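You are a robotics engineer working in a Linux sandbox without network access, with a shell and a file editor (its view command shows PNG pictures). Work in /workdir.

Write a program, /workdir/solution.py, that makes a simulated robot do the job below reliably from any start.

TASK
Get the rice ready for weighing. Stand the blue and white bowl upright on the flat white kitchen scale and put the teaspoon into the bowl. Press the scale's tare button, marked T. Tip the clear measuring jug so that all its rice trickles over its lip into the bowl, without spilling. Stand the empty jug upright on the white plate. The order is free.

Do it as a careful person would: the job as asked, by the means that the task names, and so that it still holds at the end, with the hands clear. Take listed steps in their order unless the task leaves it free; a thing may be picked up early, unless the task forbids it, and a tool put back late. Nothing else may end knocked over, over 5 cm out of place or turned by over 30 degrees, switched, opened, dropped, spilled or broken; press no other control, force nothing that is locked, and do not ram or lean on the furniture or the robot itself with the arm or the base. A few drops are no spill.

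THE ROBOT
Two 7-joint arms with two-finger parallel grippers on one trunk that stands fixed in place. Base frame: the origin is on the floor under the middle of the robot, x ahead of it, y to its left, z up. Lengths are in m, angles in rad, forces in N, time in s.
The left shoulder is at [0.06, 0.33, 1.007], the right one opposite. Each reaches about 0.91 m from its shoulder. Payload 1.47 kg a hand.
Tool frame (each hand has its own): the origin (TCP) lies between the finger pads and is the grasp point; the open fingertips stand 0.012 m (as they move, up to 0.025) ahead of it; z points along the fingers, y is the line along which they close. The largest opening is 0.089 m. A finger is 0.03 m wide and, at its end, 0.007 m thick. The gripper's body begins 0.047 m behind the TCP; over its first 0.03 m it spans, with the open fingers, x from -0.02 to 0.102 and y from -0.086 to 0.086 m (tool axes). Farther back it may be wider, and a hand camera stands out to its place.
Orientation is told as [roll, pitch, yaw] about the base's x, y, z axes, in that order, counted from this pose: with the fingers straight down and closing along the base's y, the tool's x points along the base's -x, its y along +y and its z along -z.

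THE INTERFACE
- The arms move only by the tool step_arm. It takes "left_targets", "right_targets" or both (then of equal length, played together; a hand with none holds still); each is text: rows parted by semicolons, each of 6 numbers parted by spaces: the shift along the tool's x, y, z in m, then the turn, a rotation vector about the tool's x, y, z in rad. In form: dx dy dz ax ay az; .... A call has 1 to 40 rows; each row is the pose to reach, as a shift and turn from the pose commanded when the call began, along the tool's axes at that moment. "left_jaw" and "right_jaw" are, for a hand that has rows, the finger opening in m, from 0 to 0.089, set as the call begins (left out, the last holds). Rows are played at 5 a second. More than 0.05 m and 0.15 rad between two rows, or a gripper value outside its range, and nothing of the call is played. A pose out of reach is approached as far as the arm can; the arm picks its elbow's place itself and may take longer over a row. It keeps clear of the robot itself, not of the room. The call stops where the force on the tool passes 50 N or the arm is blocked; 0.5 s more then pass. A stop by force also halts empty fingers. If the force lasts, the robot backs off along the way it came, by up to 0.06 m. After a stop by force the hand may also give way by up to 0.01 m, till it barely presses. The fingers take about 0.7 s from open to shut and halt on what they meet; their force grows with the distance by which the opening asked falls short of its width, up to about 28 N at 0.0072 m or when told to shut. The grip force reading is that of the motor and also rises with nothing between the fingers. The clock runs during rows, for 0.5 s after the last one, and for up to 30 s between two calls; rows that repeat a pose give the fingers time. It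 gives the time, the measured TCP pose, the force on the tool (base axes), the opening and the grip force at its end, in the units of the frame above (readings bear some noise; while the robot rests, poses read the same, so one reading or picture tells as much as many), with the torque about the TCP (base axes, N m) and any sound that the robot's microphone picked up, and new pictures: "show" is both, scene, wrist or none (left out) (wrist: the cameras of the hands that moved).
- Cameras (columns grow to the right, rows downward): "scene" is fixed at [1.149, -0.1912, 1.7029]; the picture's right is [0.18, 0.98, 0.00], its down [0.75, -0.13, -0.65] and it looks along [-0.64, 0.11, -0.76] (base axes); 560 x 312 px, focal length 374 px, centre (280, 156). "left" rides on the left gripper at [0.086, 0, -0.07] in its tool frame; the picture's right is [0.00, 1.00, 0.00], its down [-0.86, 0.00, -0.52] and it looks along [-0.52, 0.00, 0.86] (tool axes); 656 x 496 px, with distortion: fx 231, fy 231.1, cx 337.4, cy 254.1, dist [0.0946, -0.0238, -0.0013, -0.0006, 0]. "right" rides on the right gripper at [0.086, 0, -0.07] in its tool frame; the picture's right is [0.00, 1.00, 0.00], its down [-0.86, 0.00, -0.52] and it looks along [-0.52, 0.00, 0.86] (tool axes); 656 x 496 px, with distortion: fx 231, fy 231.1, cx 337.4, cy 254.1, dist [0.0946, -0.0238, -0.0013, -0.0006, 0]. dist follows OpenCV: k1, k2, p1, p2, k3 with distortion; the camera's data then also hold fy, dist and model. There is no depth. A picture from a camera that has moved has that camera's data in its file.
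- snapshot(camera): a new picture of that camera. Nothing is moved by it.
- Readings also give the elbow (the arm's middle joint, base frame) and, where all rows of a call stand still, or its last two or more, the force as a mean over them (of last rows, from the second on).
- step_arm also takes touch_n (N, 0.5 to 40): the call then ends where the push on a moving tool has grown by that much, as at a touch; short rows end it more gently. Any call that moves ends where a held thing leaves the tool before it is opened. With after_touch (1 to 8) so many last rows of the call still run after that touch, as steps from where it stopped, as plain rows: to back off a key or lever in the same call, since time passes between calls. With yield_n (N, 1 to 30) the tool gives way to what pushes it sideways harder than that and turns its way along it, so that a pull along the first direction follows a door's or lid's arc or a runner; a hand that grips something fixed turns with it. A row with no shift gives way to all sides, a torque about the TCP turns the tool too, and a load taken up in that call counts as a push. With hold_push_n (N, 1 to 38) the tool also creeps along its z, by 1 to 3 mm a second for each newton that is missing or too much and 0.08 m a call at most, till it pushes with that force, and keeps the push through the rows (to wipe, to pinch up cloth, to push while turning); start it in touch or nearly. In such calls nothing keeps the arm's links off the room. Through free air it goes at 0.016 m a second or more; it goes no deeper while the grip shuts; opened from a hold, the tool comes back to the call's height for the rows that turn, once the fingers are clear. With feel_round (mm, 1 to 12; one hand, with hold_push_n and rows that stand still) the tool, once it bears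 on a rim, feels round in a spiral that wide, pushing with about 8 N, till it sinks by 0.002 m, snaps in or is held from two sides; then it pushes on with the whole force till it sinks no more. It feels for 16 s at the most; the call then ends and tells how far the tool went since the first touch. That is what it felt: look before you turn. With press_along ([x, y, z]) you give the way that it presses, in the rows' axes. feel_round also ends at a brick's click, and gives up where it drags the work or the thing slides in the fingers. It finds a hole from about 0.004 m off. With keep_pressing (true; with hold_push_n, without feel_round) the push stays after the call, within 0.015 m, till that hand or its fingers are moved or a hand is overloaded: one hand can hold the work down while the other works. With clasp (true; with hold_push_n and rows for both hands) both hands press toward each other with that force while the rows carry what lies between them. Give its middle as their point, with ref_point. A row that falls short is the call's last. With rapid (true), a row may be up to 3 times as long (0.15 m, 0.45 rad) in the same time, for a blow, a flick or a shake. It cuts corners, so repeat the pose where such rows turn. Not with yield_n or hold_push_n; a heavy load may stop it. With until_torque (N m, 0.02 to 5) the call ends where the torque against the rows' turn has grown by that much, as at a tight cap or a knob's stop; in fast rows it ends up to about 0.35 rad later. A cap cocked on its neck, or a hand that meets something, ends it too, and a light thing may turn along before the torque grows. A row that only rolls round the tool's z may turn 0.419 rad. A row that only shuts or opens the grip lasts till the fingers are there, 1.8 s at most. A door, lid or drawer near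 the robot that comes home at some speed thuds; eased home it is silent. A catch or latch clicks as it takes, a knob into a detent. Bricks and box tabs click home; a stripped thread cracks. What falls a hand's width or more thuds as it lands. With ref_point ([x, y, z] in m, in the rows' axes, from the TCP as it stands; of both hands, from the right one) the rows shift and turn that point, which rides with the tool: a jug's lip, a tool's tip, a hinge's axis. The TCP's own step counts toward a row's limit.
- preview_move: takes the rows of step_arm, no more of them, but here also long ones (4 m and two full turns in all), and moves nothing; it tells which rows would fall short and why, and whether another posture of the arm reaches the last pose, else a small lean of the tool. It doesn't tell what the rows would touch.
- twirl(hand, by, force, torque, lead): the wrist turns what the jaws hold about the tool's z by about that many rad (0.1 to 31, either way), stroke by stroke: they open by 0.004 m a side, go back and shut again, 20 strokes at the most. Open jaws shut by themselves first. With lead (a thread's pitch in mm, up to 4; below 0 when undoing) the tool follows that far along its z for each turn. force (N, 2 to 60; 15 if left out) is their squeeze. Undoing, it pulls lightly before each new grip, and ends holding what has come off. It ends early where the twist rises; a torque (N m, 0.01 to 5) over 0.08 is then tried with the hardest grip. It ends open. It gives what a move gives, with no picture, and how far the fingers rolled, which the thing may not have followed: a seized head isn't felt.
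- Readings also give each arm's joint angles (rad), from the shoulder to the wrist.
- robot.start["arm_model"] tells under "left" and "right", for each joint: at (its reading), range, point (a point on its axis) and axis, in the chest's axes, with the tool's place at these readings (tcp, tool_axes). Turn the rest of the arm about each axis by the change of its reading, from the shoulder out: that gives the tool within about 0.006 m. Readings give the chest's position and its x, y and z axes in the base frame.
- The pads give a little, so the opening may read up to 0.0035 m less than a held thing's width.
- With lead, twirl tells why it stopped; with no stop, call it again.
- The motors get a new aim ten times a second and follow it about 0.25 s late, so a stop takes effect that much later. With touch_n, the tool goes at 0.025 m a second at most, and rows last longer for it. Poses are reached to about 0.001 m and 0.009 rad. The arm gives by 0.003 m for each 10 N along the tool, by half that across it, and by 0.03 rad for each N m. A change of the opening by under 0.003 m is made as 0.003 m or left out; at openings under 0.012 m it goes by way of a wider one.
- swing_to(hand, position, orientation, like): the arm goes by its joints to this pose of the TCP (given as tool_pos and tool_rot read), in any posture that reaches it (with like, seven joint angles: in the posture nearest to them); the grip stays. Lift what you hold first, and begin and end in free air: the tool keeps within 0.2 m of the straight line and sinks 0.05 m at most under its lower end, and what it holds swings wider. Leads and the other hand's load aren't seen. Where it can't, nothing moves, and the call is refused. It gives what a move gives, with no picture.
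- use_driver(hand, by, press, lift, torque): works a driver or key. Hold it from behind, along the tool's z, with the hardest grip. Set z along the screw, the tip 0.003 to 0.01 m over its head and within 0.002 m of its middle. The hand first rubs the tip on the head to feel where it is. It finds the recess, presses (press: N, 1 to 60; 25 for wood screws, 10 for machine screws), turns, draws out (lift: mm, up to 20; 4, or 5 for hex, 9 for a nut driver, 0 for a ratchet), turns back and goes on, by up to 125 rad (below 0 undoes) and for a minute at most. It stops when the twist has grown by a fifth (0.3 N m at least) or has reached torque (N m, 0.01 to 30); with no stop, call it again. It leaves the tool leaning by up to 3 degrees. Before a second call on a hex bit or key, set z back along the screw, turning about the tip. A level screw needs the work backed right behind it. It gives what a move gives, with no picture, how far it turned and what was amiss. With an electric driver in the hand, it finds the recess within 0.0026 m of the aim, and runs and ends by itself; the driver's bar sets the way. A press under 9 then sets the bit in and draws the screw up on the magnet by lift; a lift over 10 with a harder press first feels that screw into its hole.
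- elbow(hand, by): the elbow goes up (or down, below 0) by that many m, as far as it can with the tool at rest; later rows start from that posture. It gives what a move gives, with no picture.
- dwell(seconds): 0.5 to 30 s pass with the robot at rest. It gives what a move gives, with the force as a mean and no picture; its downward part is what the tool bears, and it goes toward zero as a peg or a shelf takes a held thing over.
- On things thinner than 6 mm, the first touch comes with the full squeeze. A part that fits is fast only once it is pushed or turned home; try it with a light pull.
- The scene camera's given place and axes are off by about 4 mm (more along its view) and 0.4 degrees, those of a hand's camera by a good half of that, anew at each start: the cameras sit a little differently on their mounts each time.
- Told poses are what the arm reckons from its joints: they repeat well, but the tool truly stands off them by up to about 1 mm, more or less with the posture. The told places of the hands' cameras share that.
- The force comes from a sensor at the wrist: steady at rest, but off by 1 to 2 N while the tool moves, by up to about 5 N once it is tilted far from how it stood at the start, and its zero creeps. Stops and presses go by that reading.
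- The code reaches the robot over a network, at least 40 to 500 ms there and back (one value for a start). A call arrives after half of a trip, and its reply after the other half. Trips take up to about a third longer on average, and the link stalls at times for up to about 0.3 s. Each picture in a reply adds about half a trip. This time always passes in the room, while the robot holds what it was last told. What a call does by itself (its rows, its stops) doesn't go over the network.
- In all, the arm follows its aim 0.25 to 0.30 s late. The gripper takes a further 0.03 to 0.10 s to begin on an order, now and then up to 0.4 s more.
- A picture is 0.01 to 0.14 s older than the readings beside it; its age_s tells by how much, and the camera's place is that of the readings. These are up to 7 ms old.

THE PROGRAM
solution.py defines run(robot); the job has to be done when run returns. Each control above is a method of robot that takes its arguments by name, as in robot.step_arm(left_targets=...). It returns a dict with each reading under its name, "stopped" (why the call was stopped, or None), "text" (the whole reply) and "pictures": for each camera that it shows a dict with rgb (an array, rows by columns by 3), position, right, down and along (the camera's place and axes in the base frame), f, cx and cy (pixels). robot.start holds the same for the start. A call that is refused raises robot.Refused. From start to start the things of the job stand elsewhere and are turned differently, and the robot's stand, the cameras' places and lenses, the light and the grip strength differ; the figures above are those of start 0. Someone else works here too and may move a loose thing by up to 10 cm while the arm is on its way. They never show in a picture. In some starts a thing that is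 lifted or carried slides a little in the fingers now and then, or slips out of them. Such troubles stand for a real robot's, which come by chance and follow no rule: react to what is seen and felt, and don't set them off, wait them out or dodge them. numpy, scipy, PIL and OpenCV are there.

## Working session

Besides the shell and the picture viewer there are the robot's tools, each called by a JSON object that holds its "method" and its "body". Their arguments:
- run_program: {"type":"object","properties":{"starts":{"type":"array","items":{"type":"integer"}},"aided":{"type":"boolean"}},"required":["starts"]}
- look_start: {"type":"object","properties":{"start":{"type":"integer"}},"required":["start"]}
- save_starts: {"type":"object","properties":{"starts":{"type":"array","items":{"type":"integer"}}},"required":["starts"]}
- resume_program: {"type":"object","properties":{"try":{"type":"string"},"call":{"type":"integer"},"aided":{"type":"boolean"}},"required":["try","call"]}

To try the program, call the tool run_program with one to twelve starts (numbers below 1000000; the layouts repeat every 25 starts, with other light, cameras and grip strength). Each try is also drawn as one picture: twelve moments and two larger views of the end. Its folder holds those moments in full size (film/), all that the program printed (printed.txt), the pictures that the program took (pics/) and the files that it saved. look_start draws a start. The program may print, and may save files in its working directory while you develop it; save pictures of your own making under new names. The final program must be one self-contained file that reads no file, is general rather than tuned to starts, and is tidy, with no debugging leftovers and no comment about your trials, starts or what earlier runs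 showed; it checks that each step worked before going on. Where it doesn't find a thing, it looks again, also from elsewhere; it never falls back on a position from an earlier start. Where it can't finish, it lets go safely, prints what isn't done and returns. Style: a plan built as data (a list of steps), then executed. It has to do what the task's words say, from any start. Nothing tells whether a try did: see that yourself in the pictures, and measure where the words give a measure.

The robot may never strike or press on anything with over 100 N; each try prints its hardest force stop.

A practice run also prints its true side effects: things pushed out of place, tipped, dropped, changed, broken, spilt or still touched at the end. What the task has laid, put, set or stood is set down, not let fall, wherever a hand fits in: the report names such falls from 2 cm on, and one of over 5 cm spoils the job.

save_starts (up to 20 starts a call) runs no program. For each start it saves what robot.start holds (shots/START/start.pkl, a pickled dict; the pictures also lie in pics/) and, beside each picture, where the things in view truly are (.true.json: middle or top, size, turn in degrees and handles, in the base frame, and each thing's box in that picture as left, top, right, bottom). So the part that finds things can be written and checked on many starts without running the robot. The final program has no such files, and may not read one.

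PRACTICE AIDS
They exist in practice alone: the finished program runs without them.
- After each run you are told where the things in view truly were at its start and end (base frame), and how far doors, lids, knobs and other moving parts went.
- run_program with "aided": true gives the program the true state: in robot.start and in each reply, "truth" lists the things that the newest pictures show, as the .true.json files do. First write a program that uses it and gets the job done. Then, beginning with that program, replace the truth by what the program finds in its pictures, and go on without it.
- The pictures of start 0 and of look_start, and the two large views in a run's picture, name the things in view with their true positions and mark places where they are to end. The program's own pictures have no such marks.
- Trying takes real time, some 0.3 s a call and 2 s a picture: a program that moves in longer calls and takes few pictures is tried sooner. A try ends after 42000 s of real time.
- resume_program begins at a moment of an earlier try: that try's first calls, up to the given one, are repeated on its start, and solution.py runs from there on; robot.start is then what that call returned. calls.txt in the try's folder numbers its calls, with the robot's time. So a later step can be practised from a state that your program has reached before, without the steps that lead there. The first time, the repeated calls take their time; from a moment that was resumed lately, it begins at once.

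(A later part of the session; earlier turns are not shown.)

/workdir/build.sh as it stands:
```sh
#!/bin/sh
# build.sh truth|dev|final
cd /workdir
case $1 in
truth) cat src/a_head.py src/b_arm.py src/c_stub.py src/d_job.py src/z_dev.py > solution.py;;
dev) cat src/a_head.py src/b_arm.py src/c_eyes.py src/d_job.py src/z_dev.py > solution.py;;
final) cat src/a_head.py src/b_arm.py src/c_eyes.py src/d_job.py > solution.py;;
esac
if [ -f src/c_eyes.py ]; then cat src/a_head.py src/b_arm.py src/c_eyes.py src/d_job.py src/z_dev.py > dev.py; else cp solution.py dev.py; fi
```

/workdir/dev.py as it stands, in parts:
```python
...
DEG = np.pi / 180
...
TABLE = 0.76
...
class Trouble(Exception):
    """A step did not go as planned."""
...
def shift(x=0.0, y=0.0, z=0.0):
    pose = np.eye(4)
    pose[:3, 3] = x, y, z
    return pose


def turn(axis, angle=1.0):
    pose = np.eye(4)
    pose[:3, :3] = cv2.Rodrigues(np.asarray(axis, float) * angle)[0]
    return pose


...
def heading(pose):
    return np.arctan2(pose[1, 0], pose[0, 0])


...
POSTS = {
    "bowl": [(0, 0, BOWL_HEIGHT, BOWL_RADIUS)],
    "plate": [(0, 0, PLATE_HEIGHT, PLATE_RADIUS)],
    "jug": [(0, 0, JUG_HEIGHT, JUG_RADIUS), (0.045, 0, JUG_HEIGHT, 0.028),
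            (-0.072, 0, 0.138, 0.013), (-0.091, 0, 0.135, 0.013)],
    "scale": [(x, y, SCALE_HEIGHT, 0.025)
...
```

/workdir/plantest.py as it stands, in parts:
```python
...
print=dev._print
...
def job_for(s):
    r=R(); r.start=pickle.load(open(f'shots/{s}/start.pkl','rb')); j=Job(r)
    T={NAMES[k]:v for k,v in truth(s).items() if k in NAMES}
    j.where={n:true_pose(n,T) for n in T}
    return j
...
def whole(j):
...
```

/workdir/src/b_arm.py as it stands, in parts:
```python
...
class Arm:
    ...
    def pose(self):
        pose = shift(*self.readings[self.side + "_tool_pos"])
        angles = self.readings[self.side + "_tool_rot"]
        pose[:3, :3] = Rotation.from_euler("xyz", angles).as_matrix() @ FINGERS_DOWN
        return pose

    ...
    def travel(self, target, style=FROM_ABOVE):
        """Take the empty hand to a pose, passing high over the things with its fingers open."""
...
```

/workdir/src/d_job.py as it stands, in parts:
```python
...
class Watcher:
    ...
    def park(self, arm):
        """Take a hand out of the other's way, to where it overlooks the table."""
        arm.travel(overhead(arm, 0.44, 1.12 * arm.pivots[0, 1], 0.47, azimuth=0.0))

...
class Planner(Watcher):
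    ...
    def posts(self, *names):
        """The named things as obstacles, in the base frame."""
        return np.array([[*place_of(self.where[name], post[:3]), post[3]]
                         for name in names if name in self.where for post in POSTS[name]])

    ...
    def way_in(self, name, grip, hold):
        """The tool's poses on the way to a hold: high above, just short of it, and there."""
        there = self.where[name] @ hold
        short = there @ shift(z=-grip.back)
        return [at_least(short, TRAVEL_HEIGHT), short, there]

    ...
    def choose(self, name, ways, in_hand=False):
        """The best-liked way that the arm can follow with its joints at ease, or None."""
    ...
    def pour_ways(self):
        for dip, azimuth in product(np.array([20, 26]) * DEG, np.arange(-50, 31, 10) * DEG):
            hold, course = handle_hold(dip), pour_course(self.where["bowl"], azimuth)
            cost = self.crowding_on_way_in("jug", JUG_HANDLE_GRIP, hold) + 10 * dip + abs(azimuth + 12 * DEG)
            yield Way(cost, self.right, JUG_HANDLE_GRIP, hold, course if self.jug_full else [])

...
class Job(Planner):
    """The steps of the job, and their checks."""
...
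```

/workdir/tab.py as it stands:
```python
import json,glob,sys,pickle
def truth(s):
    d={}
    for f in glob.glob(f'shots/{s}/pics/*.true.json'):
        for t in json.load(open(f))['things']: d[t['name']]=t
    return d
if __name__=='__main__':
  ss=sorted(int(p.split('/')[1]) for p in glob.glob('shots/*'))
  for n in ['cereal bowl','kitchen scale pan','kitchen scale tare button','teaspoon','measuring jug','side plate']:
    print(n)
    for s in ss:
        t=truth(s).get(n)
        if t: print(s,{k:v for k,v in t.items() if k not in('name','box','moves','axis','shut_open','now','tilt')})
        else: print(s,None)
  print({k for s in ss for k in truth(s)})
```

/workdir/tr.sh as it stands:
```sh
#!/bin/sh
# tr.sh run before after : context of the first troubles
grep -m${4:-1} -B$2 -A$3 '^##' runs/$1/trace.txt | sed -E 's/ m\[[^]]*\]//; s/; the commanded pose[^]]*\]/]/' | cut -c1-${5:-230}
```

```bash
cd /workdir && cat > mc.py <<'E'
import sys
from plantest import *
rng=np.random.default_rng(int(sys.argv[1])); name=sys.argv[2]; N=int(sys.argv[3])
def free(j,name):
    a=j.posts(name); b=j.posts(*(set(POSTS)-{name}))
    d=norm(a[:,None,:2]-b[None,:,:2],axis=2)-a[:,None,3]-b[None,:,3]
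    return d.min()>0.005 and j.where[name][0,3]>0.41
for k in range(N):
    s=int(rng.integers(25)); j=job_for(s); P=j.where[name]
    for _ in range(50):
        a=rng.uniform(0,2*np.pi); d=rng.uniform(.05,.1)
        j.where[name]=shift(d*np.cos(a),d*np.sin(a))@P@turn(Z,rng.uniform(-.3,.3)*(name!='scale'))
        if free(j,name): break
    else: continue
    at=j.where[name][:2,3].round(3); h=heading(j.where[name])/DEG
    print(s,name,at,round(h),whole(j),flush=True)
E
./build.sh dev; (OMP_NUM_THREADS=1 python3 mc.py 1 jug 60 > mc_jug.txt 2>&1 &) ; sleep 240; cat mc_jug.txt | cut -c1-330
```

```text
11 jug [ 0.536 -0.167] -155 bowl l c0.6 lw0.41 tw-55>-56 h-37 z4/4 0s | spoon l c0.6 lw0.23 tw162>-34 h120 z8/15 1s | scale l c0.3 lw0.64 tw60>60 h0 z0/0 0s | Tjug r c1.1 lw0.34 tw23>165 h0 z3/3 0s | jug r c3.7 lw0.35 tw71>-11 h180 z4/4 0s | z0.05
12 jug [ 0.587 -0.136] 18 bowl l c0.6 lw0.30 tw54>56 h-42 z3/4 0s | spoon l c2.4 lw0.55 tw148>-15 h135 z9/15 0s | scale l c0.3 lw0.53 tw60>60 h0 z0/0 0s | jug r c3.5 lw0.34 tw91>-17 h170 z4/4 0s | z0.05
21 jug [ 0.585 -0.116] 10 bowl l c0.5 lw0.29 tw-90>-90 h-19 z4/4 0s | spoon l c2.0 lw0.44 tw128>-39 h120 z15/16 0s | scale l c0.5 lw0.56 tw45>45 h0 z0/0 0s | jug r c3.5 lw0.25 tw79>-22 h170 z3/4 0s | z0.05
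18 jug [ 0.456 -0.04 ] -176 bowl l c0.8 lw0.43 tw19>23 h-27 z4/4 0s | spoon l c1.8 lw0.30 tw-154>-159 h180 z12/14 0s | scale l c0.5 lw0.64 tw45>45 h0 z0/0 0s | Tjug r c1.3 lw0.77 tw133>-41 h0 z3/3 0s | jug r c3.7 lw0.26 tw49>-15 h180 z4/4 0s | z0.05
0 jug [ 0.784 -0.221] 1 bowl l c0.6 lw0.30 tw-90>-57 h12 z4/4 0s | spoon r c0.6 lw0.46 tw-106>-58 h150 z8/15 0s | scale l c0.8 lw0.45 tw44>44 h0 z0/0 0s | jug r c3.6 lw0.24 tw85>-23 h160 z3/4 0s | z0.05
18 jug [ 0.45 -0.08] -164 bowl l c0.8 lw0.43 tw19>23 h-27 z4/4 0s | spoon l c1.8 lw0.30 tw-154>-159 h180 z12/14 0s | scale l c0.5 lw0.64 tw45>45 h0 z0/0 0s | Tjug r c1.1 lw0.54 tw1>151 h0 z3/3 0s | jug r c3.7 lw0.28 tw53>-15 h180 z4/4 0s | z0.05
11 jug [ 0.423 -0.221] -167 bowl l c0.6 lw0.41 tw-55>-56 h-37 z4/4 0s | spoon l c0.6 lw0.23 tw162>-34 h120 z8/15 1s | scale l c0.3 lw0.64 tw60>60 h0 z0/0 0s | Tjug r c1.2 lw0.45 tw-22>162 h-0 z3/3 0s | jug r c3.5 lw0.22 tw72>-21 h170 z3/4 0s | z0.05
19 jug [ 0.635 -0.074] 4 bowl l c0.5 lw0.31 tw90>90 h-34 z3/4 0s | spoon l c0.2 lw0.42 tw-82>-26 h135 z10/15 0s | scale l c0.7 lw0.44 tw44>44 h0 z0/0 0s | jug r c3.6 lw0.11 tw70>-30 h160 z4/4 0s | z0.05
13 jug [ 0.587 -0.153] -23 bowl l c0.5 lw0.32 tw-90>-90 h-18 z4/4 0s | spoon l c1.3 lw0.37 tw154>155 h135 z9/14 0s | scale l c0.5 lw0.56 tw45>45 h0 z0/0 0s | jug r c3.5 lw0.23 tw45>-22 h170 z3/4 0s | z0.05
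20 jug [ 0.494 -0.166] 159 bowl l c0.5 lw0.32 tw90>90 h-42 z4/4 0s | spoon l c0.2 lw0.46 tw-20>-40 h120 z11/15 0s | scale l c0.5 lw0.56 tw45>45 h0 z0/0 0s | Tjug r c1.1 lw0.86 tw124>-24 h-0 z3/3 0s | jug r c3.5 lw0.25 tw68>-22 h170 z3/4 0s | z0.05
5 jug [ 0.532 -0.04 ] 173 bowl l c0.5 lw0.35 tw90>90 h-34 z3/4 0s | spoon l c0.2 lw0.39 tw-75>-26 h135 z11/15 0s | scale l c0.7 lw0.44 tw44>44 h0 z0/0 0s | Tjug r c1.2 lw0.55 tw128>-37 h0 z3/3 0s | jug r c3.6 lw0.19 tw56>-30 h160 z3/4 0s | z0.05
21 jug [ 0.706 -0.113] -1 bowl l c0.5 lw0.29 tw-90>-90 h-19 z4/4 0s | spoon l c0.5 lw0.45 tw128>-40 h120 z8/15 0s | scale l c0.5 lw0.56 tw45>45 h0 z0/0 0s | jug r c3.5 lw0.24 tw71>-22 h170 z3/4 0s | z0.05
8 jug [ 0.712 -0.155] -9 bowl l c0.5 lw0.31 tw90>90 h-42 z3/4 0s | spoon l c0.4 lw0.29 tw-158>-25 h135 z7/15 0s | scale l c0.5 lw0.56 tw45>45 h0 z0/0 0s | jug r c3.5 lw0.23 tw66>-22 h170 z4/5 0s | z0.05
22 jug [ 0.734 -0.115] -12 bowl l c0.5 lw0.30 tw-90>-90 h-23 z4/4 0s | spoon l c0.5 lw0.35 tw115>-36 h120 z11/16 0s | scale l c0.5 lw0.46 tw45>45 h0 z0/0 0s | jug r c3.5 lw0.30 tw60>-19 h170 z3/4 0s | z0.05
3 jug [ 0.643 -0.102] 179 bowl l c0.5 lw0.31 tw90>90 h-36 z3/4 0s | spoon l c0.6 lw0.39 tw137>-36 h120 z9/15 0s | scale l c0.5 lw0.46 tw45>45 h0 z0/0 0s | Tjug r c1.6 lw0.38 tw142>-45 h0 z3/3 0s | jug r c3.5 lw0.30 tw68>-19 h170 z3/4 0s | z0.05
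9 jug [ 0.654 -0.15 ] -152 bowl l c0.5 lw0.37 tw-90>-90 h-21 z4/4 0s | spoon l c1.4 lw0.40 tw141>161 h135 z10/14 0s | scale l c0.8 lw0.45 tw44>44 h0 z0/0 0s | Tjug r c1.7 lw0.21 tw26>-167 h25 z3/3 1s | jug r c3.6 lw0.29 tw103>-23 h160 z4/4 0s | z0.05
19 jug [ 0.709 -0.15 ] 14 bowl l c0.5 lw0.31 tw90>90 h-34 z3/4 0s | spoon l c0.2 lw0.42 tw-82>-26 h135 z10/15 0s | scale l c0.7 lw0.44 tw44>44 h0 z0/0 0s | jug r c3.6 lw0.11 tw91>-30 h160 z4/5 0s | z0.05
9 jug [ 0.757 -0.236] -146 bowl l c0.5 lw0.37 tw-90>-90 h-21 z4/4 0s | spoon l c0.1 lw0.39 tw-39>-19 h135 z11/15 0s | scale l c0.8 lw0.45 tw44>44 h0 z0/0 0s | Tjug r c2.4 lw0.32 tw-138>17 h0 z3/3 0s | jug r c3.6 lw0.23 tw84>-23 h160 z3/4 0s | z0.05
6 jug [ 0.516 -0.2  ] -172 bowl l c0.5 lw0.31 tw-90>-90 h-14 z4/4 0s | spoon l c0.4 lw0.38 tw96>-32 h120 z9/15 0s | scale l c0.3 lw0.52 tw60>60 h0 z0/0 0s | Tjug r c1.3 lw0.39 tw156>-19 h0 z3/3 0s | jug r c3.5 lw0.33 tw74>-15 h170 z4/4 0s | z0.05
8 jug [ 0.652 -0.037] -15 bowl l c0.5 lw0.31 tw90>90 h-42 z3/4 0s | spoon l c0.4 lw0.29 tw-158>-25 h135 z14/16 0s | scale l c0.5 lw0.56 tw45>45 h0 z0/0 0s | jug r c3.5 lw0.25 tw46>-22 h170 z4/4 0s | z0.05
22 jug [ 0.636 -0.086] -6 bowl l c0.5 lw0.30 tw-90>-90 h-23 z4/4 0s | spoon l c2.6 lw0.35 tw-65>159 h135 z16/16 0s | scale l c0.5 lw0.46 tw45>45 h0 z0/0 0s | jug r c3.5 lw0.31 tw59>-19 h170 z4/4 0s | z0.05
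6 jug [ 0.486 -0.229] -180 bowl l c0.5 lw0.31 tw-90>-90 h-14 z4/4 0s | spoon l c0.4 lw0.38 tw96>-32 h120 z9/15 0s | scale l c0.3 lw0.52 tw60>60 h0 z0/0 0s | Tjug r c1.3 lw0.48 tw150>-16 h0 z3/3 0s | jug r c3.5 lw0.29 tw77>-15 h170 z3/4 0s | z0.05
3 jug [ 0.688 -0.213] -159 bowl l c0.5 lw0.31 tw90>90 h-36 z3/4 0s | spoon l c0.6 lw0.39 tw137>-36 h120 z9/15 0s | scale l c0.5 lw0.46 tw45>45 h0 z0/0 0s | Tjug r c1.3 lw0.35 tw-5>149 h-15 z3/3 0s | jug r c3.5 lw0.29 tw63>-19 h170 z4/5 0s | z0.05
19 jug [ 0.694 -0.138] 1 bowl l c0.5 lw0.31 tw90>90 h-34 z3/4 0s | spoon l c0.2 lw0.42 tw-82>-26 h135 z10/15 0s | scale l c0.7 lw0.44 tw44>44 h0 z0/0 0s | jug r c3.6 lw0.08 tw75>-30 h160 z3/4 0s | z0.05
2 jug [ 0.663 -0.095] 0 bowl l c0.5 lw0.29 tw90>90 h-42 z3/4 0s | spoon l c0.8 lw0.31 tw-79>-21 h135 z10/15 0s | scale l c0.5 lw0.46 tw45>45 h0 z0/0 0s | jug r c3.5 lw0.31 tw69>-19 h170 z3/4 0s | z0.05
12 jug [ 0.666 -0.241] 43 bowl l c0.6 lw0.30 tw54>56 h-42 z3/4 0s | spoon l c0.6 lw0.29 tw149>-30 h120 z9/15 0s | scale l c0.3 lw0.53 tw60>60 h0 z0/0 0s | Tjug r c0.3 lw0.86 tw41>-4 h0 z3/3 0s | jug r c3.5 lw0.28 tw84>-17 h170 z3/4 0s | z0.05
19 jug [ 0.716 -0.127] 12 bowl l c0.5 lw0.31 tw90>90 h-34 z3/4 0s | spoon l c0.2 lw0.42 tw-82>-26 h135 z10/15 0s | scale l c0.7 lw0.44 tw44>44 h0 z0/0 0s | jug r c3.6 lw0.13 tw88>-30 h160 z3/4 0s | z0.05
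13 jug [ 0.704 -0.084] -5 bowl l c0.5 lw0.32 tw-90>-90 h-18 z4/4 0s | spoon l c0.1 lw0.33 tw-26>-25 h135 z9/15 0s | scale l c0.5 lw0.56 tw45>45 h0 z0/0 0s | jug r c3.5 lw0.26 tw63>-22 h170 z3/4 0s | z0.05
15 jug [ 0.611 -0.086] -47 bowl l c0.5 lw0.33 tw90>90 h-33 z4/4 0s | spoon l c2.2 lw0.51 tw-99>-21 h135 z16/17 0s | scale l c0.5 lw0.46 tw45>45 h0 z0/0 0s | Tjug r c0.3 lw0.97 tw-79>-29 h0 z4/4 0s | jug r c3.5 lw0.31 tw65>-19 h170 z4/4 0s | z0.05
13 jug [ 0.623 -0.143] -22 bowl l c0.5 lw0.32 tw-90>-90 h-18 z4/4 0s | spoon l c0.1 lw0.33 tw-26>-25 h135 z9/15 0s | scale l c0.5 lw0.56 tw45>45 h0 z0/0 0s | jug r c3.5 lw0.22 tw46>-22 h170 z3/4 0s | z0.05
11 jug [ 0.546 -0.143] -153 bowl l c0.6 lw0.41 tw-55>-56 h-37 z4/4 0s | spoon l c0.6 lw0.23 tw162>-34 h120 z8/15 1s | scale l c0.3 lw0.64 tw60>60 h0 z0/0 0s | Tjug r c1.1 lw0.39 tw22>163 h-0 z3/3 0s | jug r c3.7 lw0.32 tw68>-11 h180 z3/4 0s | z0.05
22 jug [ 0.653 -0.201] -2 bowl l c0.5 lw0.30 tw-90>-90 h-23 z4/4 0s | spoon l c0.9 lw0.35 tw115>-36 h120 z8/15 0s | scale l c0.5 lw0.46 tw45>45 h0 z0/0 0s | jug r c3.5 lw0.29 tw77>-19 h170 z4/5 0s | z0.05
11 jug [ 0.426 -0.141] -180 bowl l c0.6 lw0.41 tw-55>-56 h-37 z4/4 0s | spoon l c0.6 lw0.23 tw162>-34 h120 z8/15 1s | scale l c0.3 lw0.64 tw60>60 h0 z0/0 0s | Tjug r c1.3 lw0.42 tw-9>155 h-0 z3/3 0s | jug r c3.7 lw0.23 tw59>-11 h180 z3/4 0s | z0.05
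9 jug [ 0.638 -0.202] -147 bowl l c0.5 lw0.37 tw-90>-90 h-21 z4/4 0s | spoon l c0.1 lw0.39 tw-39>-19 h135 z11/15 0s | scale l c0.8 lw0.45 tw44>44 h0 z0/0 0s | Tjug r c1.0 lw0.39 tw-145>-8 h0 z3/3 0s | jug r c3.6 lw0.24 tw79>-23 h160 z3/4 0s | z0.05
13 jug [ 0.679 -0.137] -8 bowl l c0.5 lw0.32 tw-90>-90 h-18 z4/4 0s | spoon l c0.1 lw0.33 tw-26>-25 h135 z9/15 0s | scale l c0.5 lw0.56 tw45>45 h0 z0/0 0s | jug r c3.5 lw0.22 tw63>-22 h170 z3/4 0s | z0.05
15 jug [ 0.753 -0.093] -29 bowl l c0.5 lw0.33 tw90>90 h-33 z4/4 0s | spoon l c0.3 lw0.36 tw-99>-21 h135 z8/15 0s | scale l c0.5 lw0.46 tw45>45 h0 z0/0 0s | jug r c3.5 lw0.26 tw39>-19 h170 z3/4 0s | z0.05
13 jug [ 0.648 -0.151] 0 bowl l c0.5 lw0.32 tw-90>-90 h-18 z4/4 0s | spoon l c0.1 lw0.33 tw-26>-25 h135 z9/15 0s | scale l c0.5 lw0.56 tw45>45 h0 z0/0 0s | jug r c3.5 lw0.23 tw73>-22 h170 z3/4 0s | z0.05
19 jug [ 0.77  -0.087] 3 bowl l c0.5 lw0.31 tw90>90 h-34 z3/4 0s | spoon l c0.2 lw0.42 tw-82>-26 h135 z10/15 0s | scale l c0.7 lw0.44 tw44>44 h0 z0/0 0s | jug r c3.6 lw0.13 tw75>-30 h160 z3/4 0s | z0.05
16 jug [ 0.61  -0.128] 3 bowl l c0.5 lw0.36 tw90>90 h-35 z3/4 0s | spoon l c0.5 lw0.34 tw142>-26 h135 z8/15 0s | scale l c0.7 lw0.44 tw44>44 h0 z0/0 0s | jug r c3.6 lw0.06 tw73>-30 h160 z4/5 0s | z0.05
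9 jug [ 0.772 -0.161] -151 bowl l c0.5 lw0.37 tw-90>-90 h-21 z4/4 0s | spoon l c0.1 lw0.39 tw-39>-19 h135 z11/15 0s | scale l c0.8 lw0.45 tw44>44 h0 z0/0 0s | Tjug r c4.0 lw0.25 tw2>149 h-15 z3/3 0s | jug r c3.6 lw0.23 tw63>-23 h160 z3/4 0s | z0.05
4 jug [ 0.596 -0.138] 29 bowl l c0.5 lw0.30 tw-90>-90 h-40 z3/4 0s | spoon l c0.2 lw0.41 tw-79>-30 h120 z11/16 0s | scale l c0.3 lw0.53 tw60>60 h0 z0/0 0s | jug r c3.5 lw0.34 tw104>-17 h170 z4/4 0s | z0.05
3 jug [ 0.733 -0.176] 171 bowl l c0.5 lw0.31 tw90>90 h-36 z3/4 0s | spoon l c0.6 lw0.39 tw137>-36 h120 z9/15 0s | scale l c0.5 lw0.46 tw45>45 h0 z0/0 0s | Tjug r c2.6 lw0.30 tw142>-38 h0 z3/3 0s | jug r c3.5 lw0.29 tw77>-19 h170 z4/5 0s | z0.05
14 jug [ 0.73  -0.166] -152 bowl l c0.6 lw0.43 tw55>57 h-41 z3/4 0s | spoon r c0.8 lw0.56 tw86>-75 h135 z9/15 0s | scale l c0.3 lw0.52 tw60>60 h0 z0/0 0s | Tjug r c1.7 lw0.31 tw-150>-4 h-15 z3/3 0s | jug r c3.5 lw0.32 tw60>-15 h170 z3/4 0s | z0.05
20 jug [ 0.476 -0.176] 160 bowl l c0.5 lw0.32 tw90>90 h-42 z4/4 0s | spoon l c0.2 lw0.46 tw-20>-40 h120 z11/15 0s | scale l c0.5 lw0.56 tw45>45 h0 z0/0 0s | Tjug r c1.1 lw0.79 tw126>-23 h-0 z3/3 0s | jug r c3.5 lw0.21 tw68>-22 h170 z3/4 0s | z0.05
3 jug [ 0.767 -0.085] -169 bowl l c0.5 lw0.31 tw90>90 h-36 z3/4 0s | spoon l c0.6 lw0.39 tw137>-36 h120 z9/15 0s | scale l c0.5 lw0.46 tw45>45 h0 z0/0 0s | Tjug r c6.6 lw0.07 tw34>-140 h25 z4/4 0s | jug r c3.5 lw0.33 tw101>-19 h170 z3/4 0s | z0.05
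9 jug [ 0.744 -0.139] -158 bowl l c0.5 lw0.37 tw-90>-90 h-21 z4/4 0s | spoon l c0.1 lw0.39 tw-39>-19 h135 z12/16 0s | scale l c0.8 lw0.45 tw44>44 h0 z0/0 0s | Tjug r c5.3 lw0.29 tw-35>117 h-15 z4/4 0s | jug r c3.6 lw0.24 tw62>-23 h160 z3/4 0s | z0.05
23 jug [ 0.455 -0.193] -12 bowl l c0.5 lw0.30 tw-90>-90 h-26 z4/4 0s | spoon l c0.5 lw0.37 tw126>-34 h120 z10/15 0s | scale l c0.3 lw0.64 tw60>60 h0 z0/0 0s | jug r c3.7 lw0.26 tw54>-11 h180 z3/4 0s | z0.05
2 jug [ 0.702 -0.142] 16 bowl l c0.5 lw0.29 tw90>90 h-42 z3/4 0s | spoon l c0.8 lw0.31 tw-79>-21 h135 z10/15 0s | scale l c0.5 lw0.46 tw45>45 h0 z0/0 0s | jug r c3.5 lw0.31 tw93>-19 h170 z3/4 0s | z0.05
10 jug [ 0.563 -0.242] -170 bowl l c0.6 lw0.30 tw-90>-56 h-7 z3/4 0s | spoon l c0.3 lw0.35 tw18>-30 h120 z10/15 0s | scale l c0.3 lw0.53 tw60>60 h0 z0/0 0s | Tjug r c1.3 lw0.45 tw16>159 h-15 z3/3 0s | jug r c3.7 lw0.30 tw63>-8 h180 z3/4 0s | z0.05
16 jug [ 0.541 -0.069] -1 bowl l c0.5 lw0.36 tw90>90 h-35 z3/4 0s | spoon l c0.5 lw0.34 tw142>-26 h135 z8/15 0s | scale l c0.7 lw0.44 tw44>44 h0 z0/0 0s | jug r c3.6 lw0.11 tw58>-30 h160 z4/4 0s | z0.05
8 jug [ 0.562 -0.145] -1 bowl l c0.5 lw0.31 tw90>90 h-42 z3/4 0s | spoon l c2.4 lw0.40 tw-158>-25 h135 z15/17 0s | scale l c0.5 lw0.56 tw45>45 h0 z0/0 0s | jug r c3.5 lw0.23 tw67>-22 h170 z3/4 0s | z0.05
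10 jug [ 0.424 -0.25 ] 172 bowl l c0.6 lw0.30 tw-90>-56 h-7 z3/4 0s | spoon l c0.3 lw0.35 tw18>-30 h120 z10/15 0s | scale l c0.3 lw0.53 tw60>60 h0 z0/0 0s | Tjug r c1.3 lw0.40 tw-37>166 h-0 z3/3 0s | jug r c3.5 lw0.23 tw78>-17 h170 z3/4 0s | z0.05
12 jug [ 0.73  -0.205] 37 bowl l c0.6 lw0.30 tw54>56 h-42 z3/4 0s | spoon l c0.6 lw0.29 tw149>-30 h120 z9/15 0s | scale l c0.3 lw0.53 tw60>60 h0 z0/0 0s | Tjug r c0.3 lw0.31 tw32>-6 h-0 z3/3 0s | jug r c3.7 lw0.30 tw81>-8 h180 z3/4 0s | z0.05
9 jug [ 0.751 -0.155] -167 bowl l c0.5 lw0.37 tw-90>-90 h-21 z4/4 0s | spoon l c0.1 lw0.39 tw-39>-19 h135 z11/15 0s | scale l c0.8 lw0.45 tw44>44 h0 z0/0 0s | Tjug r c4.4 lw0.32 tw-15>149 h-15 z3/3 0s | jug r c3.6 lw0.22 tw62>-23 h160 z3/4 0s | z0.05
22 jug [ 0.7   -0.155] -5 bowl l c0.5 lw0.30 tw-90>-90 h-23 z4/4 0s | spoon l c0.5 lw0.35 tw115>-36 h120 z8/15 0s | scale l c0.5 lw0.46 tw45>45 h0 z0/0 0s | jug r c3.5 lw0.28 tw70>-19 h170 z3/4 0s | z0.05
3 jug [ 0.76  -0.103] 171 bowl l c0.5 lw0.31 tw90>90 h-36 z3/4 0s | spoon l c0.6 lw0.39 tw137>-36 h120 z9/15 0s | scale l c0.5 lw0.46 tw45>45 h0 z0/0 0s | Tjug r c5.7 lw0.27 tw16>-142 h25 z3/3 0s | jug r c3.5 lw0.32 tw99>-19 h170 z3/4 0s | z0.05
9 jug [ 0.758 -0.145] -154 bowl l c0.5 lw0.37 tw-90>-90 h-21 z4/4 0s | spoon l c0.1 lw0.39 tw-39>-19 h135 z11/15 0s | scale l c0.8 lw0.45 tw44>44 h0 z0/0 0s | Tjug r c4.9 lw0.40 tw-3>148 h-15 z3/3 0s | jug r c3.6 lw0.22 tw61>-23 h160 z3/4 0s | z0.05
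1 jug [ 0.702 -0.189] -29 bowl l c0.5 lw0.34 tw90>90 h-31 z4/4 0s | spoon l c0.4 lw0.40 tw89>-36 h120 z8/15 0s | scale l c0.5 lw0.46 tw45>45 h0 z0/0 0s | jug r c3.5 lw0.28 tw45>-19 h170 z3/4 0s | z0.05
10 jug [ 0.52  -0.162] -179 bowl l c0.6 lw0.46 tw55>56 h-37 z3/4 0s | spoon l c0.3 lw0.35 tw18>-30 h120 z10/15 0s | scale l c0.3 lw0.53 tw60>60 h0 z0/0 0s | Tjug r c1.3 lw0.57 tw145>-24 h0 z3/3 0s | jug r c3.7 lw0.32 tw69>-8 h180 z3/4 0s | z0.05
20 jug [ 0.495 -0.023] 165 bowl l c0.5 lw0.32 tw90>90 h-42 z4/4 0s | spoon l c0.2 lw0.46 tw-20>-40 h120 z11/15 0s | scale l c0.5 lw0.56 tw45>45 h0 z0/0 0s | Tjug r c1.2 lw0.45 tw145>-31 h-0 z3/3 0s | jug r c3.5 lw0.28 tw51>-22 h170 z4/4 0s | z0.05
```

{"method": "resume_program", "body": {"try": "runs/012_start20", "call": 91, "aided": true}}

```text
start 20: the program ran to its end; ended at 286 s after 74 calls; force stops 0; side effects: none; picture: runs/013_start20/film.png
truly, at the start (base frame, m): cereal bowl middle [0.552, 0.535, 0.794], turned 109.0 degrees; kitchen scale pan top [0.652, 0.12, 0.778], turned 90.0 degrees; teaspoon middle [0.512, 0.283, 0.767], turned 154.0 degrees; kitchen scale tare button middle [0.756, 0.175, 0.779], slid to -0.0 (shut 0.0, open 0.002); measuring jug middle [0.489, -0.111, 0.832], turned -7.0 degrees; side plate middle [0.65, -0.3, 0.77], turned 180.0 degrees
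truly, at the end (base frame, m): cereal bowl middle [0.654, 0.117, 0.812], turned 69.0 degrees; kitchen scale pan top [0.652, 0.12, 0.778], turned 90.0 degrees; teaspoon middle [0.667, 0.094, 0.825], turned 120.0 degrees; kitchen scale tare button middle [0.756, 0.175, 0.779], slid to -0.0 (shut 0.0, open 0.002); measuring jug middle [0.639, -0.298, 0.839], turned 148.0 degrees; side plate middle [0.65, -0.3, 0.77], turned 180.0 degrees
truly, parts that move: kitchen scale tare button slides from 0 (shut) to 2 (open) mm: -0 at the start, -0 to 1.9 on the way, -0 at the end
```

```bash
cd /workdir; grep -c NONE mc_jug.txt; wc -l mc_jug.txt; cat runs/013_start20/printed.txt; sed -E 's/ m\[[^]]*\]//; s/; the commanded pose[^]]*\]/]/' runs/013_start20/trace.txt | cut -c1-230 | head -80
```

```text
0
60 mc_jug.txt
157.4 r survey/overview/park/travel/swing p[0.4022, -0.3693, 1.1258] f[0.0, 2.0, 1.1] g0.0884 q[-0.15, -0.88, -0.01, 2.49, 0.09, 1.0, -0.19]  
   pic 0 left survey/overview scale [0.756, 0.175, 0.779] yNone tNone
   pic 1 right survey/overview 
   match scale 0.62 [0.6, 0.67] cpu 3.3 at [0.672 0.12  0.76 ] -0 ERR [ 1.5 -0.5  0. ] -0.3
   match scale 0.28 NO [0.27, 0.3] cpu 3.3 at [0.715 0.242 0.76 ] -116 ERR [ 45. 122.   0.] -115.7
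   match plate 0.25 NO [0.25] cpu 0.1 at [0.655 0.11  0.76 ] 0 ERR [  5. 410.   0.] 0.0
   match plate 0.83 [0.83] cpu 0.1 at [ 0.652 -0.299  0.76 ] 0 ERR [2.5 1.  0. ] 0.0
   match bowl 0.58 [0.58] cpu 0.1 at [0.656 0.114 0.778] 0 ERR [ 2.  -2.5  0. ] 0.0
   match bowl 0.61 [0.61] cpu 0.1 at [0.657 0.121 0.778] 0 ERR [3. 4. 0.] 0.0
   match rice 0.78 [0.78] cpu 0.0 at [ 0.476 -0.126  0.76 ] 0 ERR [  1.2 -12.8   0.2] -0.0
   match rice 0.85 [0.85] cpu 0.0 at [ 0.478 -0.108  0.76 ] 0 ERR [3.2 5.2 0.2] -0.0
   match spoon 0.42 NO [0.38, 0.38, 0.58, 0.48] cpu 3.3 at [ 0.809 -0.134  0.76 ] 93 ERR [ 141.  -227.5  -58. ] -27.4
   match spoon 0.46 NO [0.46, 0.46, 0.49, 0.47] cpu 3.4 at [ 0.775 -0.52   0.76 ] 124 ERR [ 107.  -613.5  -58. ] 4.5
   pic 2 scene survey/align_scene_camera 
   match plate 0.76 [0.76] cpu 0.0 at [ 0.651 -0.302  0.76 ] 0 ERR [ 1.  -1.5  0. ] 0.0
174.1 r locate_jug/view_from_above/travel/swing p[0.4299, -0.0883, 1.0253] f[1.3, 1.5, 0.1] g0.0884 q[0.58, -0.48, -0.0, 2.54, -0.01, 0.54, 0.01]  
   pic 3 right locate_jug/view_from_above 
175.5 r locate_jug/view_from_above/travel/swing p[0.4249, -0.1797, 1.0261] f[1.1, 1.6, 0.3] g0.0884 q[0.39, -0.68, -0.0, 2.67, -0.0, 0.6, 0.0]  
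   pic 4 right locate_jug/view_from_above 
   match jug 0.52 [0.49, 0.45, 0.81] cpu 1.8 at [ 0.478 -0.112  0.76 ] 1 ERR [2.7 1.2 0.2] -0.1
179.3 r move_spoon/look_into_bowl/view_from_above/park/travel/swing p[0.4025, -0.3697, 1.1256] f[0.1, 1.7, 1.0] g0.0884 q[-0.16, -0.88, -0.0, 2.49, 0.09, 1.0, -0.19]  
181.3 l move_spoon/look_into_bowl/view_from_above/travel/swing p[0.603, 0.1392, 1.0253] f[0.1, 0.0, 0.1] g0.0888 q[0.32, -0.02, 0.02, 2.11, 0.0, 0.51, 0.0]  
   pic 5 left move_spoon/look_into_bowl/view_from_above 
   match bowl 0.52 [0.52] cpu 0.0 at [0.654 0.115 0.778] 0 ERR [ 0.5 -2.   0. ] 0.0
   spoon_bearing -59 truth {'name': 'teaspoon', 'centre': [0.668, 0.094, 0.825], 'size': [0.14, 0.029, 0.014], 'yaw': 120.0, 'tilt': 34, 'foot_top_z': [0.78, 0.869], 'handles': [[0.676, 0.08, 0.835]]}
182.5 l look_into_bowl/view_from_above/travel/swing p[0.6006, 0.1347, 1.0255] f[0.3, 0.1, -0.1] g0.0888 q[0.32, -0.02, 0.03, 2.11, 0.0, 0.51, 0.0]  
   pic 6 left look_into_bowl/view_from_above 
   match bowl 0.50 [0.5] cpu 0.0 at [0.654 0.116 0.778] 0 ERR [ 0.  -1.5  0. ] 0.0
   spoon_bearing -58 truth {'name': 'teaspoon', 'centre': [0.668, 0.094, 0.825], 'size': [0.14, 0.029, 0.014], 'yaw': 120.0, 'tilt': 34, 'foot_top_z': [0.78, 0.869], 'handles': [[0.676, 0.08, 0.835]]}
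185.3 l press_tare/approach/travel/swing p[0.7513, 0.1808, 1.0204] f[0.4, -0.4, -0.2] g0.0888 q[0.18, 0.7, -0.01, 0.96, 0.16, 1.26, 0.96]  
   pic 7 left press_tare/approach/make_sure 
   match scale 0.61 [0.59, 0.68] cpu 0.1 at [0.672 0.12  0.76 ] -0 ERR [1.5 0.  0. ] -0.3
188.3 l press_tare/approach/move p[0.7501, 0.1802, 0.8343] f[0.1, -0.1, 0.0] g0.0 q[0.18, 0.8, 0.0, 1.32, 0.19, 0.81, 0.89]  
   pic 8 left press_tare/approach/make_sure 
   match scale 0.72 [0.72] cpu 0.0 at [0.672 0.121 0.76 ] -0 ERR [1.5 1.  0. ] -0.0
190.1 l press_tare/move p[0.7571, 0.1766, 0.8185] f[0.6, -0.3, -0.4] g0.0 q[0.18, 0.85, 0.0, 1.29, 0.19, 0.78, 0.89]  
191.7 l press_tare/feel p[0.7568, 0.1767, 0.8031] f[-0.8, 0.4, 4.0] g0.0 q[0.18, 0.87, 0.0, 1.29, 0.2, 0.76, 0.88] ['heard: click'] scale [0.756, 0.175, 0.777] yNone tNone inhand [-0.002 -0.006  0.025]
192.9 l press_tare/move p[0.7563, 0.1769, 0.8137] f[0.1, -0.1, -0.4] g0.0 q[0.18, 0.86, 0.0, 1.29, 0.2, 0.78, 0.89]  scale [0.756, 0.175, 0.779] yNone tNone inhand [-0.002 -0.008  0.034]
195.4 l pour/take_jug/locate_jug/view_from_above/park/travel/rise/move p[0.7563, 0.1772, 1.0205] f[0.7, -0.2, -0.1] g0.0 q[0.18, 0.75, -0.02, 0.87, 0.16, 1.3, 0.97]  
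197.3 l pour/take_jug/locate_jug/view_from_above/park/travel/set_jaw p[0.7563, 0.177, 1.0208] f[0.4, -0.1, -0.5] g0.0888 q[0.18, 0.75, -0.02, 0.87, 0.16, 1.3, 0.97]  
199.9 l pour/take_jug/locate_jug/view_from_above/park/travel/swing p[0.4023, 0.3703, 1.126] f[0.0, -0.3, 0.0] g0.0888 q[-0.16, -0.88, -0.0, 2.49, 0.09, 1.0, -0.19]  
201.8 r pour/take_jug/locate_jug/view_from_above/travel/swing p[0.4292, -0.0922, 1.0253] f[1.3, 1.4, -0.2] g0.0884 q[0.56, -0.49, 0.01, 2.55, 0.0, 0.54, -0.0]  
   pic 9 right pour/take_jug/locate_jug/view_from_above 
203.3 r pour/take_jug/locate_jug/view_from_above/travel/swing p[0.4242, -0.1832, 1.026] f[1.2, 2.0, 0.1] g0.0884 q[0.39, -0.69, -0.01, 2.68, -0.01, 0.6, 0.0]  
   pic 10 right pour/take_jug/locate_jug/view_from_above 
   match jug 0.49 [0.48, 0.41, 0.81] cpu 1.7 at [ 0.478 -0.113  0.76 ] -0 ERR [ 2.7 -0.3  0.2] -1.3
208.9 r pour/take_jug/take/approach/travel/swing p[0.3768, -0.192, 1.0202] f[4.6, -0.2, -1.3] g0.0884 q[-0.26, -0.4, -0.03, 2.63, 1.16, 1.52, -2.3]  
   pic 11 right pour/take_jug/take/approach/make_sure 
   match jug 0.47 [0.4, 0.43, 0.8] cpu 0.1 at [ 0.478 -0.111  0.76 ] -0 ERR [2.7 1.7 0.2] -1.3
211.8 r pour/take_jug/take/approach/move p[0.3772, -0.1902, 0.8736] f[4.4, -0.3, -0.9] g0.0304 q[-0.22, 0.03, -0.02, 2.67, 1.26, 1.33, -2.73]  
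   pic 12 right pour/take_jug/take/approach/make_sure 
   match jug 0.47 [0.39, 0.45, 0.82] cpu 0.1 at [ 0.477 -0.108  0.76 ] 0 ERR [2.2 4.2 0.2] -0.9
216.1 r pour/take_jug/take/feel p[0.3809, -0.1188, 0.8478] f[4.3, -0.4, -1.2] g0.0304 q[-0.09, 0.12, 0.11, 2.66, 1.51, 1.21, -2.8]  
217.8 r pour/take_jug/take/set_jaw p[0.3809, -0.1189, 0.8478] f[4.8, -0.5, -1.0] g0.0097 q[-0.09, 0.12, 0.11, 2.66, 1.52, 1.21, -2.8]  jug [0.462, -0.114, 0.833] y-179.0 t0 inhand [-0.014  0.08   0.014]
   pic 13 right pour/take_jug 
219.9 r pour/bring/carry/move p[0.381, -0.1187, 0.8736] f[5.2, -0.4, -5.4] g0.0097 q[-0.09, 0.02, 0.11, 2.68, 1.49, 1.22, -2.71]  jug [0.462, -0.114, 0.858] y-179.0 t0 inhand [-0.014  0.08   0.014]
223.4 r pour/bring/carry/move p[0.3986, 0.1515, 0.8906] f[4.2, 0.5, -5.0] g0.0097 q[0.39, 0.3, 0.46, 2.25, 2.4, 0.64, -2.86]  jug [0.479, 0.142, 0.875] y171.0 t0 inhand [-0.014  0.08   0.015]
224.7 r pour/carry/move p[0.3997, 0.1504, 0.8919] f[4.5, 0.4, -4.7] g0.0097 q[0.39, 0.29, 0.46, 2.26, 2.4, 0.64, -2.86]  jug [0.48, 0.141, 0.876] y171.0 t0 inhand [-0.015  0.08   0.015]
   pic 14 scene pour/has_moved 
   pic 15 left pour/has_moved 
   pic 16 right pour/has_moved 
   match bowl 0.41 [0.41] cpu 0.0 at [0.659 0.121 0.778] 0 ERR [5. 4. 0.] 0.0
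   match bowl 0.59 [0.59] cpu 0.0 at [0.656 0.114 0.778] 0 ERR [ 2.  -2.5  0. ] 0.0
   match bowl 0.34 NO [0.34] cpu 0.0 at [0.656 0.119 0.778] 0 ERR [2. 2. 0.] 0.0
   match bowl 0.41 [0.41] cpu 0.0 at [0.659 0.121 0.778] 0 ERR [5. 4. 0.] 0.0
   match bowl 0.59 [0.59] cpu 0.0 at [0.656 0.114 0.778] 0 ERR [ 2.  -2.5  0. ] 0.0
   match bowl 0.34 NO [0.34] cpu 0.0 at [0.656 0.119 0.778] 0 ERR [2. 2. 0.] 0.0
230.3 r pour/carry/move p[0.5237, 0.1288, 1.0244] f[4.3, -0.7, -4.6] g0.0097 q[0.08, 0.44, 0.47, 1.81, 1.5, 1.04, -1.0]  jug [0.535, 0.132, 0.941] y172.0 t68 inhand [-0.02   0.08   0.017]
239.0 r pour/carry/move p[0.5989, 0.1155, 1.0407] f[4.7, -1.3, -5.2] g0.0097 q[0.06, 0.7, 0.44, 1.47, 1.42, 1.22, -0.5]  jug [0.573, 0.125, 0.961] y-18.0 t94 inhand [-0.02   0.08   0.017]
244.5 r pour/carry/move p[0.6472, 0.1073, 1.0469] f[4.8, -1.4, -2.5] g0.0097 q[0.07, 0.89, 0.43, 1.21, 1.41, 1.3, -0.18]  jug [0.601, 0.12, 0.978] y-11.0 t110 inhand [-0.019  0.08   0.017]
247.6 r pour/carry/move p[0.6828, 0.1008, 1.0437] f[5.1, -1.5, -2.1] g0.0097 q[0.08, 1.04, 0.43, 1.01, 1.42, 1.33, 0.06]  jug [0.627, 0.116, 0.984] y-11.0 t122 inhand [-0.016  0.08   0.016]
249.8 r pour/wait p[0.6828, 0.1007, 1.0436] f[5.0, -1.4, -2.2] g0.0097 q[0.08, 1.04, 0.43, 1.01, 1.42, 1.33, 0.06]  
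255.3 r pour/carry/move p[0.399, 0.1515, 0.8906] f[3.9, 0.3, -2.0] g0.0097 q[0.33, 0.3, 0.52, 2.25, 2.4, 0.62, -2.88]  jug [0.48, 0.142, 0.872] y170.0 t0 inhand [-0.017  0.08   0.016]
   pic 17 right look_at_rice 
   match rice 0.22 NO [0.22] cpu 0.0 at [0.49  0.15  0.802] -10 ERR [-3.9 10.9  2.3] -0.0
   pic 18 left look_at_rice 
   match rice 0.63 [0.63] cpu 0.0 at [0.676 0.107 0.778] 0 ERR [180.9 -31.4 -21.8] 0.0
   pic 19 scene move_jug/has_moved 
   pic 20 left move_jug/has_moved 
   pic 21 right move_jug/has_moved 
```

View /workdir/runs/013_start20/film.png

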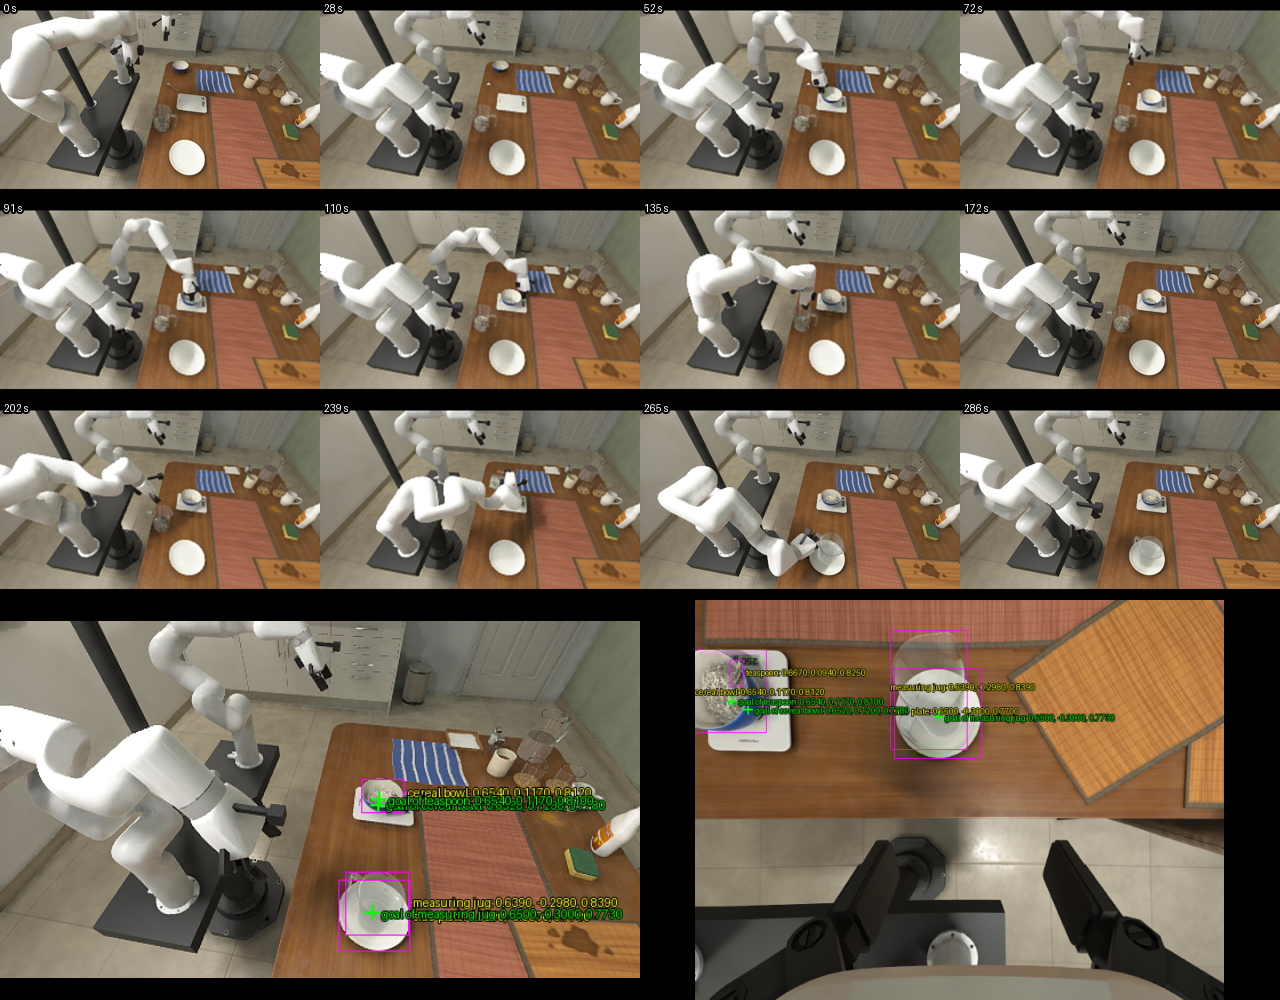

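```bash
cd /workdir && cat exp.sh; ./tr.sh 012_start20 6 8 1 260; sed -n 88,94p runs/012_start20/calls.txt | cut -c1-300; python3 -c "
from PIL import Image
import glob
print(sorted(glob.glob('runs/013_start20/film/*')))
"
```

```text
#!/bin/sh
# exp.sh body.py : the dev program with run() replaced
cd /workdir; cat src/a_head.py src/b_arm.py src/c_eyes.py src/d_job.py $1 src/z_dev.py > solution.py
154.3 r pour/take_jug/locate_jug/view_from_above/travel p[0.4279, -0.0905, 1.0258] f[1.2, 1.5, 0.1] g0.0884 q[0.59, -0.49, -0.01, 2.55, -0.01, 0.54, 0.0]  
   pic 32 right pour/take_jug/locate_jug/view_from_above 
155.7 r pour/take_jug/locate_jug/view_from_above/travel p[0.4229, -0.1812, 1.0256] f[0.8, 1.6, 0.4] g0.0884 q[0.4, -0.68, -0.01, 2.68, 0.0, 0.61, -0.0]  
   pic 33 right pour/take_jug/locate_jug/view_from_above 
   match jug 0.51 [0.5, 0.44, 0.8] cpu 1.7 at [ 0.476 -0.113  0.76 ] 0 ERR [ 1.7 -0.3  0.2] -0.9
REFUSED swing_to pour/take_jug/take/approach/travel it found no way there; nothing moved
## pour the rice into the bowl: swing_to was refused: it found no way there; nothing moved
158.9 r pour/take_jug/locate_jug/view_from_above/travel p[0.428, -0.0936, 1.0255] f[1.6, 1.1, 0.2] g0.0884 q[0.56, -0.5, 0.01, 2.56, 0.01, 0.54, -0.01]  
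   pic 34 right pour/take_jug/locate_jug/view_from_above 
160.4 r pour/take_jug/locate_jug/view_from_above/travel p[0.4232, -0.1846, 1.0259] f[1.1, 1.5, 0.6] g0.0884 q[0.39, -0.69, -0.01, 2.68, -0.0, 0.61, -0.0]  
   pic 35 right pour/take_jug/locate_jug/view_from_above 
   match jug 0.50 [0.51, 0.41, 0.8] cpu 1.7 at [ 0.476 -0.112  0.76 ] 0 ERR [1.7 0.2 0.2] -0.9
165.9 r pour/take_jug/take/approach/travel p[0.3768, -0.1924, 1.02] f[4.1, 0.0, -0.9] g0.0884 q[-0.26, -0.39, -0.03, 2.62, 1.16, 1.52, -2.3]  
   pic 36 right pour/take_jug/take/approach/make_sure 
   match jug 0.49 [0.42, 0.43, 0.81] cpu 0.1 at [ 0.474 -0.11   0.76 ] 2 ERR [-0.8  2.7  0.2] 0.8
88 154.3 s swing_to
89 154.4 s snapshot
90 155.7 s swing_to
91 155.8 s snapshot
92 158.9 s swing_to
93 159.0 s snapshot
94 160.4 s swing_to
['runs/013_start20/film/00_0s.png', 'runs/013_start20/film/01_28s.png', 'runs/013_start20/film/02_52s.png', 'runs/013_start20/film/03_72s.png', 'runs/013_start20/film/04_91s.png', 'runs/013_start20/film/05_110s.png', 'runs/013_start20/film/06_135s.png', 'runs/013_start20/film/07_172s.png', 'runs/013_start20/film/08_202s.png', 'runs/013_start20/film/09_239s.png', 'runs/013_start20/film/10_265s.png', 'runs/013_start20/film/11_286s.png']
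```

```bash
cd /workdir && cat > body.py <<'E'

def run(robot):
    job = Job(robot); arm = job.right
    swing = arm.swing; state = []
    def first_refused(target, style=None):
        if not state:
            state.append(1)
            try:
                swing(target, style); print('not refused this time'); 
            except Trouble as t:
                print('refused', t); raise
        else:
            swing(target, style); print('swung', arm.pose[:3, 3], arm.joints)
    job.where['jug'] = shift(0.4762, -0.1131, TABLE) @ turn(Z, 0.1 * DEG)
    job.where['bowl'] = shift(0.654, 0.116, 0.778)
    job.where['scale'] = shift(0.672, 0.12, TABLE); job.where['plate'] = shift(0.65, -0.3, TABLE)
    way = job.choose('jug', job.pour_ways())
    target = job.way_in('jug', way.grip, way.hold)[0]
    def forced(target, style=None):
        if not state:
            state.append(1); raise Trouble('forced')
        swing(target, style); print('swung', arm.pose[:3, 3], arm.joints)
    arm.swing = forced
    arm.travel(target, way.grip.style)
    state.clear()
    job.park(arm)
E
./exp.sh body.py; echo ok
```

```text
ok
```

{"method": "resume_program", "body": {"try": "runs/012_start20", "call": 91, "aided": true}}

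```text
start 20: the program ran to its end; ended at 172 s after 6 calls; force stops 0; side effects: none; picture: runs/014_start20/film.png
truly, at the start (base frame, m): cereal bowl middle [0.552, 0.535, 0.794], turned 109.0 degrees; kitchen scale pan top [0.652, 0.12, 0.778], turned 90.0 degrees; teaspoon middle [0.512, 0.283, 0.767], turned 154.0 degrees; kitchen scale tare button middle [0.756, 0.175, 0.779], slid to -0.0 (shut 0.0, open 0.002); measuring jug middle [0.489, -0.111, 0.832], turned -7.0 degrees; side plate middle [0.65, -0.3, 0.77], turned 180.0 degrees
truly, at the end (base frame, m): cereal bowl middle [0.654, 0.117, 0.812], turned 69.0 degrees; kitchen scale pan top [0.652, 0.12, 0.778], turned 90.0 degrees; teaspoon middle [0.668, 0.094, 0.825], turned 120.0 degrees; kitchen scale tare button middle [0.756, 0.175, 0.779], slid to -0.0 (shut 0.0, open 0.002); measuring jug middle [0.46, -0.113, 0.832], turned -179.0 degrees; side plate middle [0.65, -0.3, 0.77], turned 180.0 degrees
truly, parts that move: kitchen scale tare button slides from 0 (shut) to 2 (open) mm: -0 at the start, -0 to -0 on the way, -0 at the end
swung [ 0.5396 -0.3285  1.087 ] [ 0.403 -0.394 -0.422  2.25   0.079  0.756 -0.466]
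swung [ 0.5396 -0.3297  1.0865] [-0.482  0.206 -0.007  1.799  1.068  1.78  -2.171]
swung [ 0.3766 -0.1929  1.0199] [-0.271 -0.389 -0.021  2.62   1.152  1.524 -2.295]
swung [ 0.5393 -0.3291  1.0873] [-0.349  0.209 -0.155  1.796  1.089  1.805 -2.183]
swung [ 0.5398 -0.3298  1.0867] [-0.009 -0.389  0.01   2.297  0.002  0.686  0.   ]
swung [ 0.4032 -0.3688  1.1252] [-0.155 -0.878 -0.005  2.491  0.099  0.993 -0.192]
```

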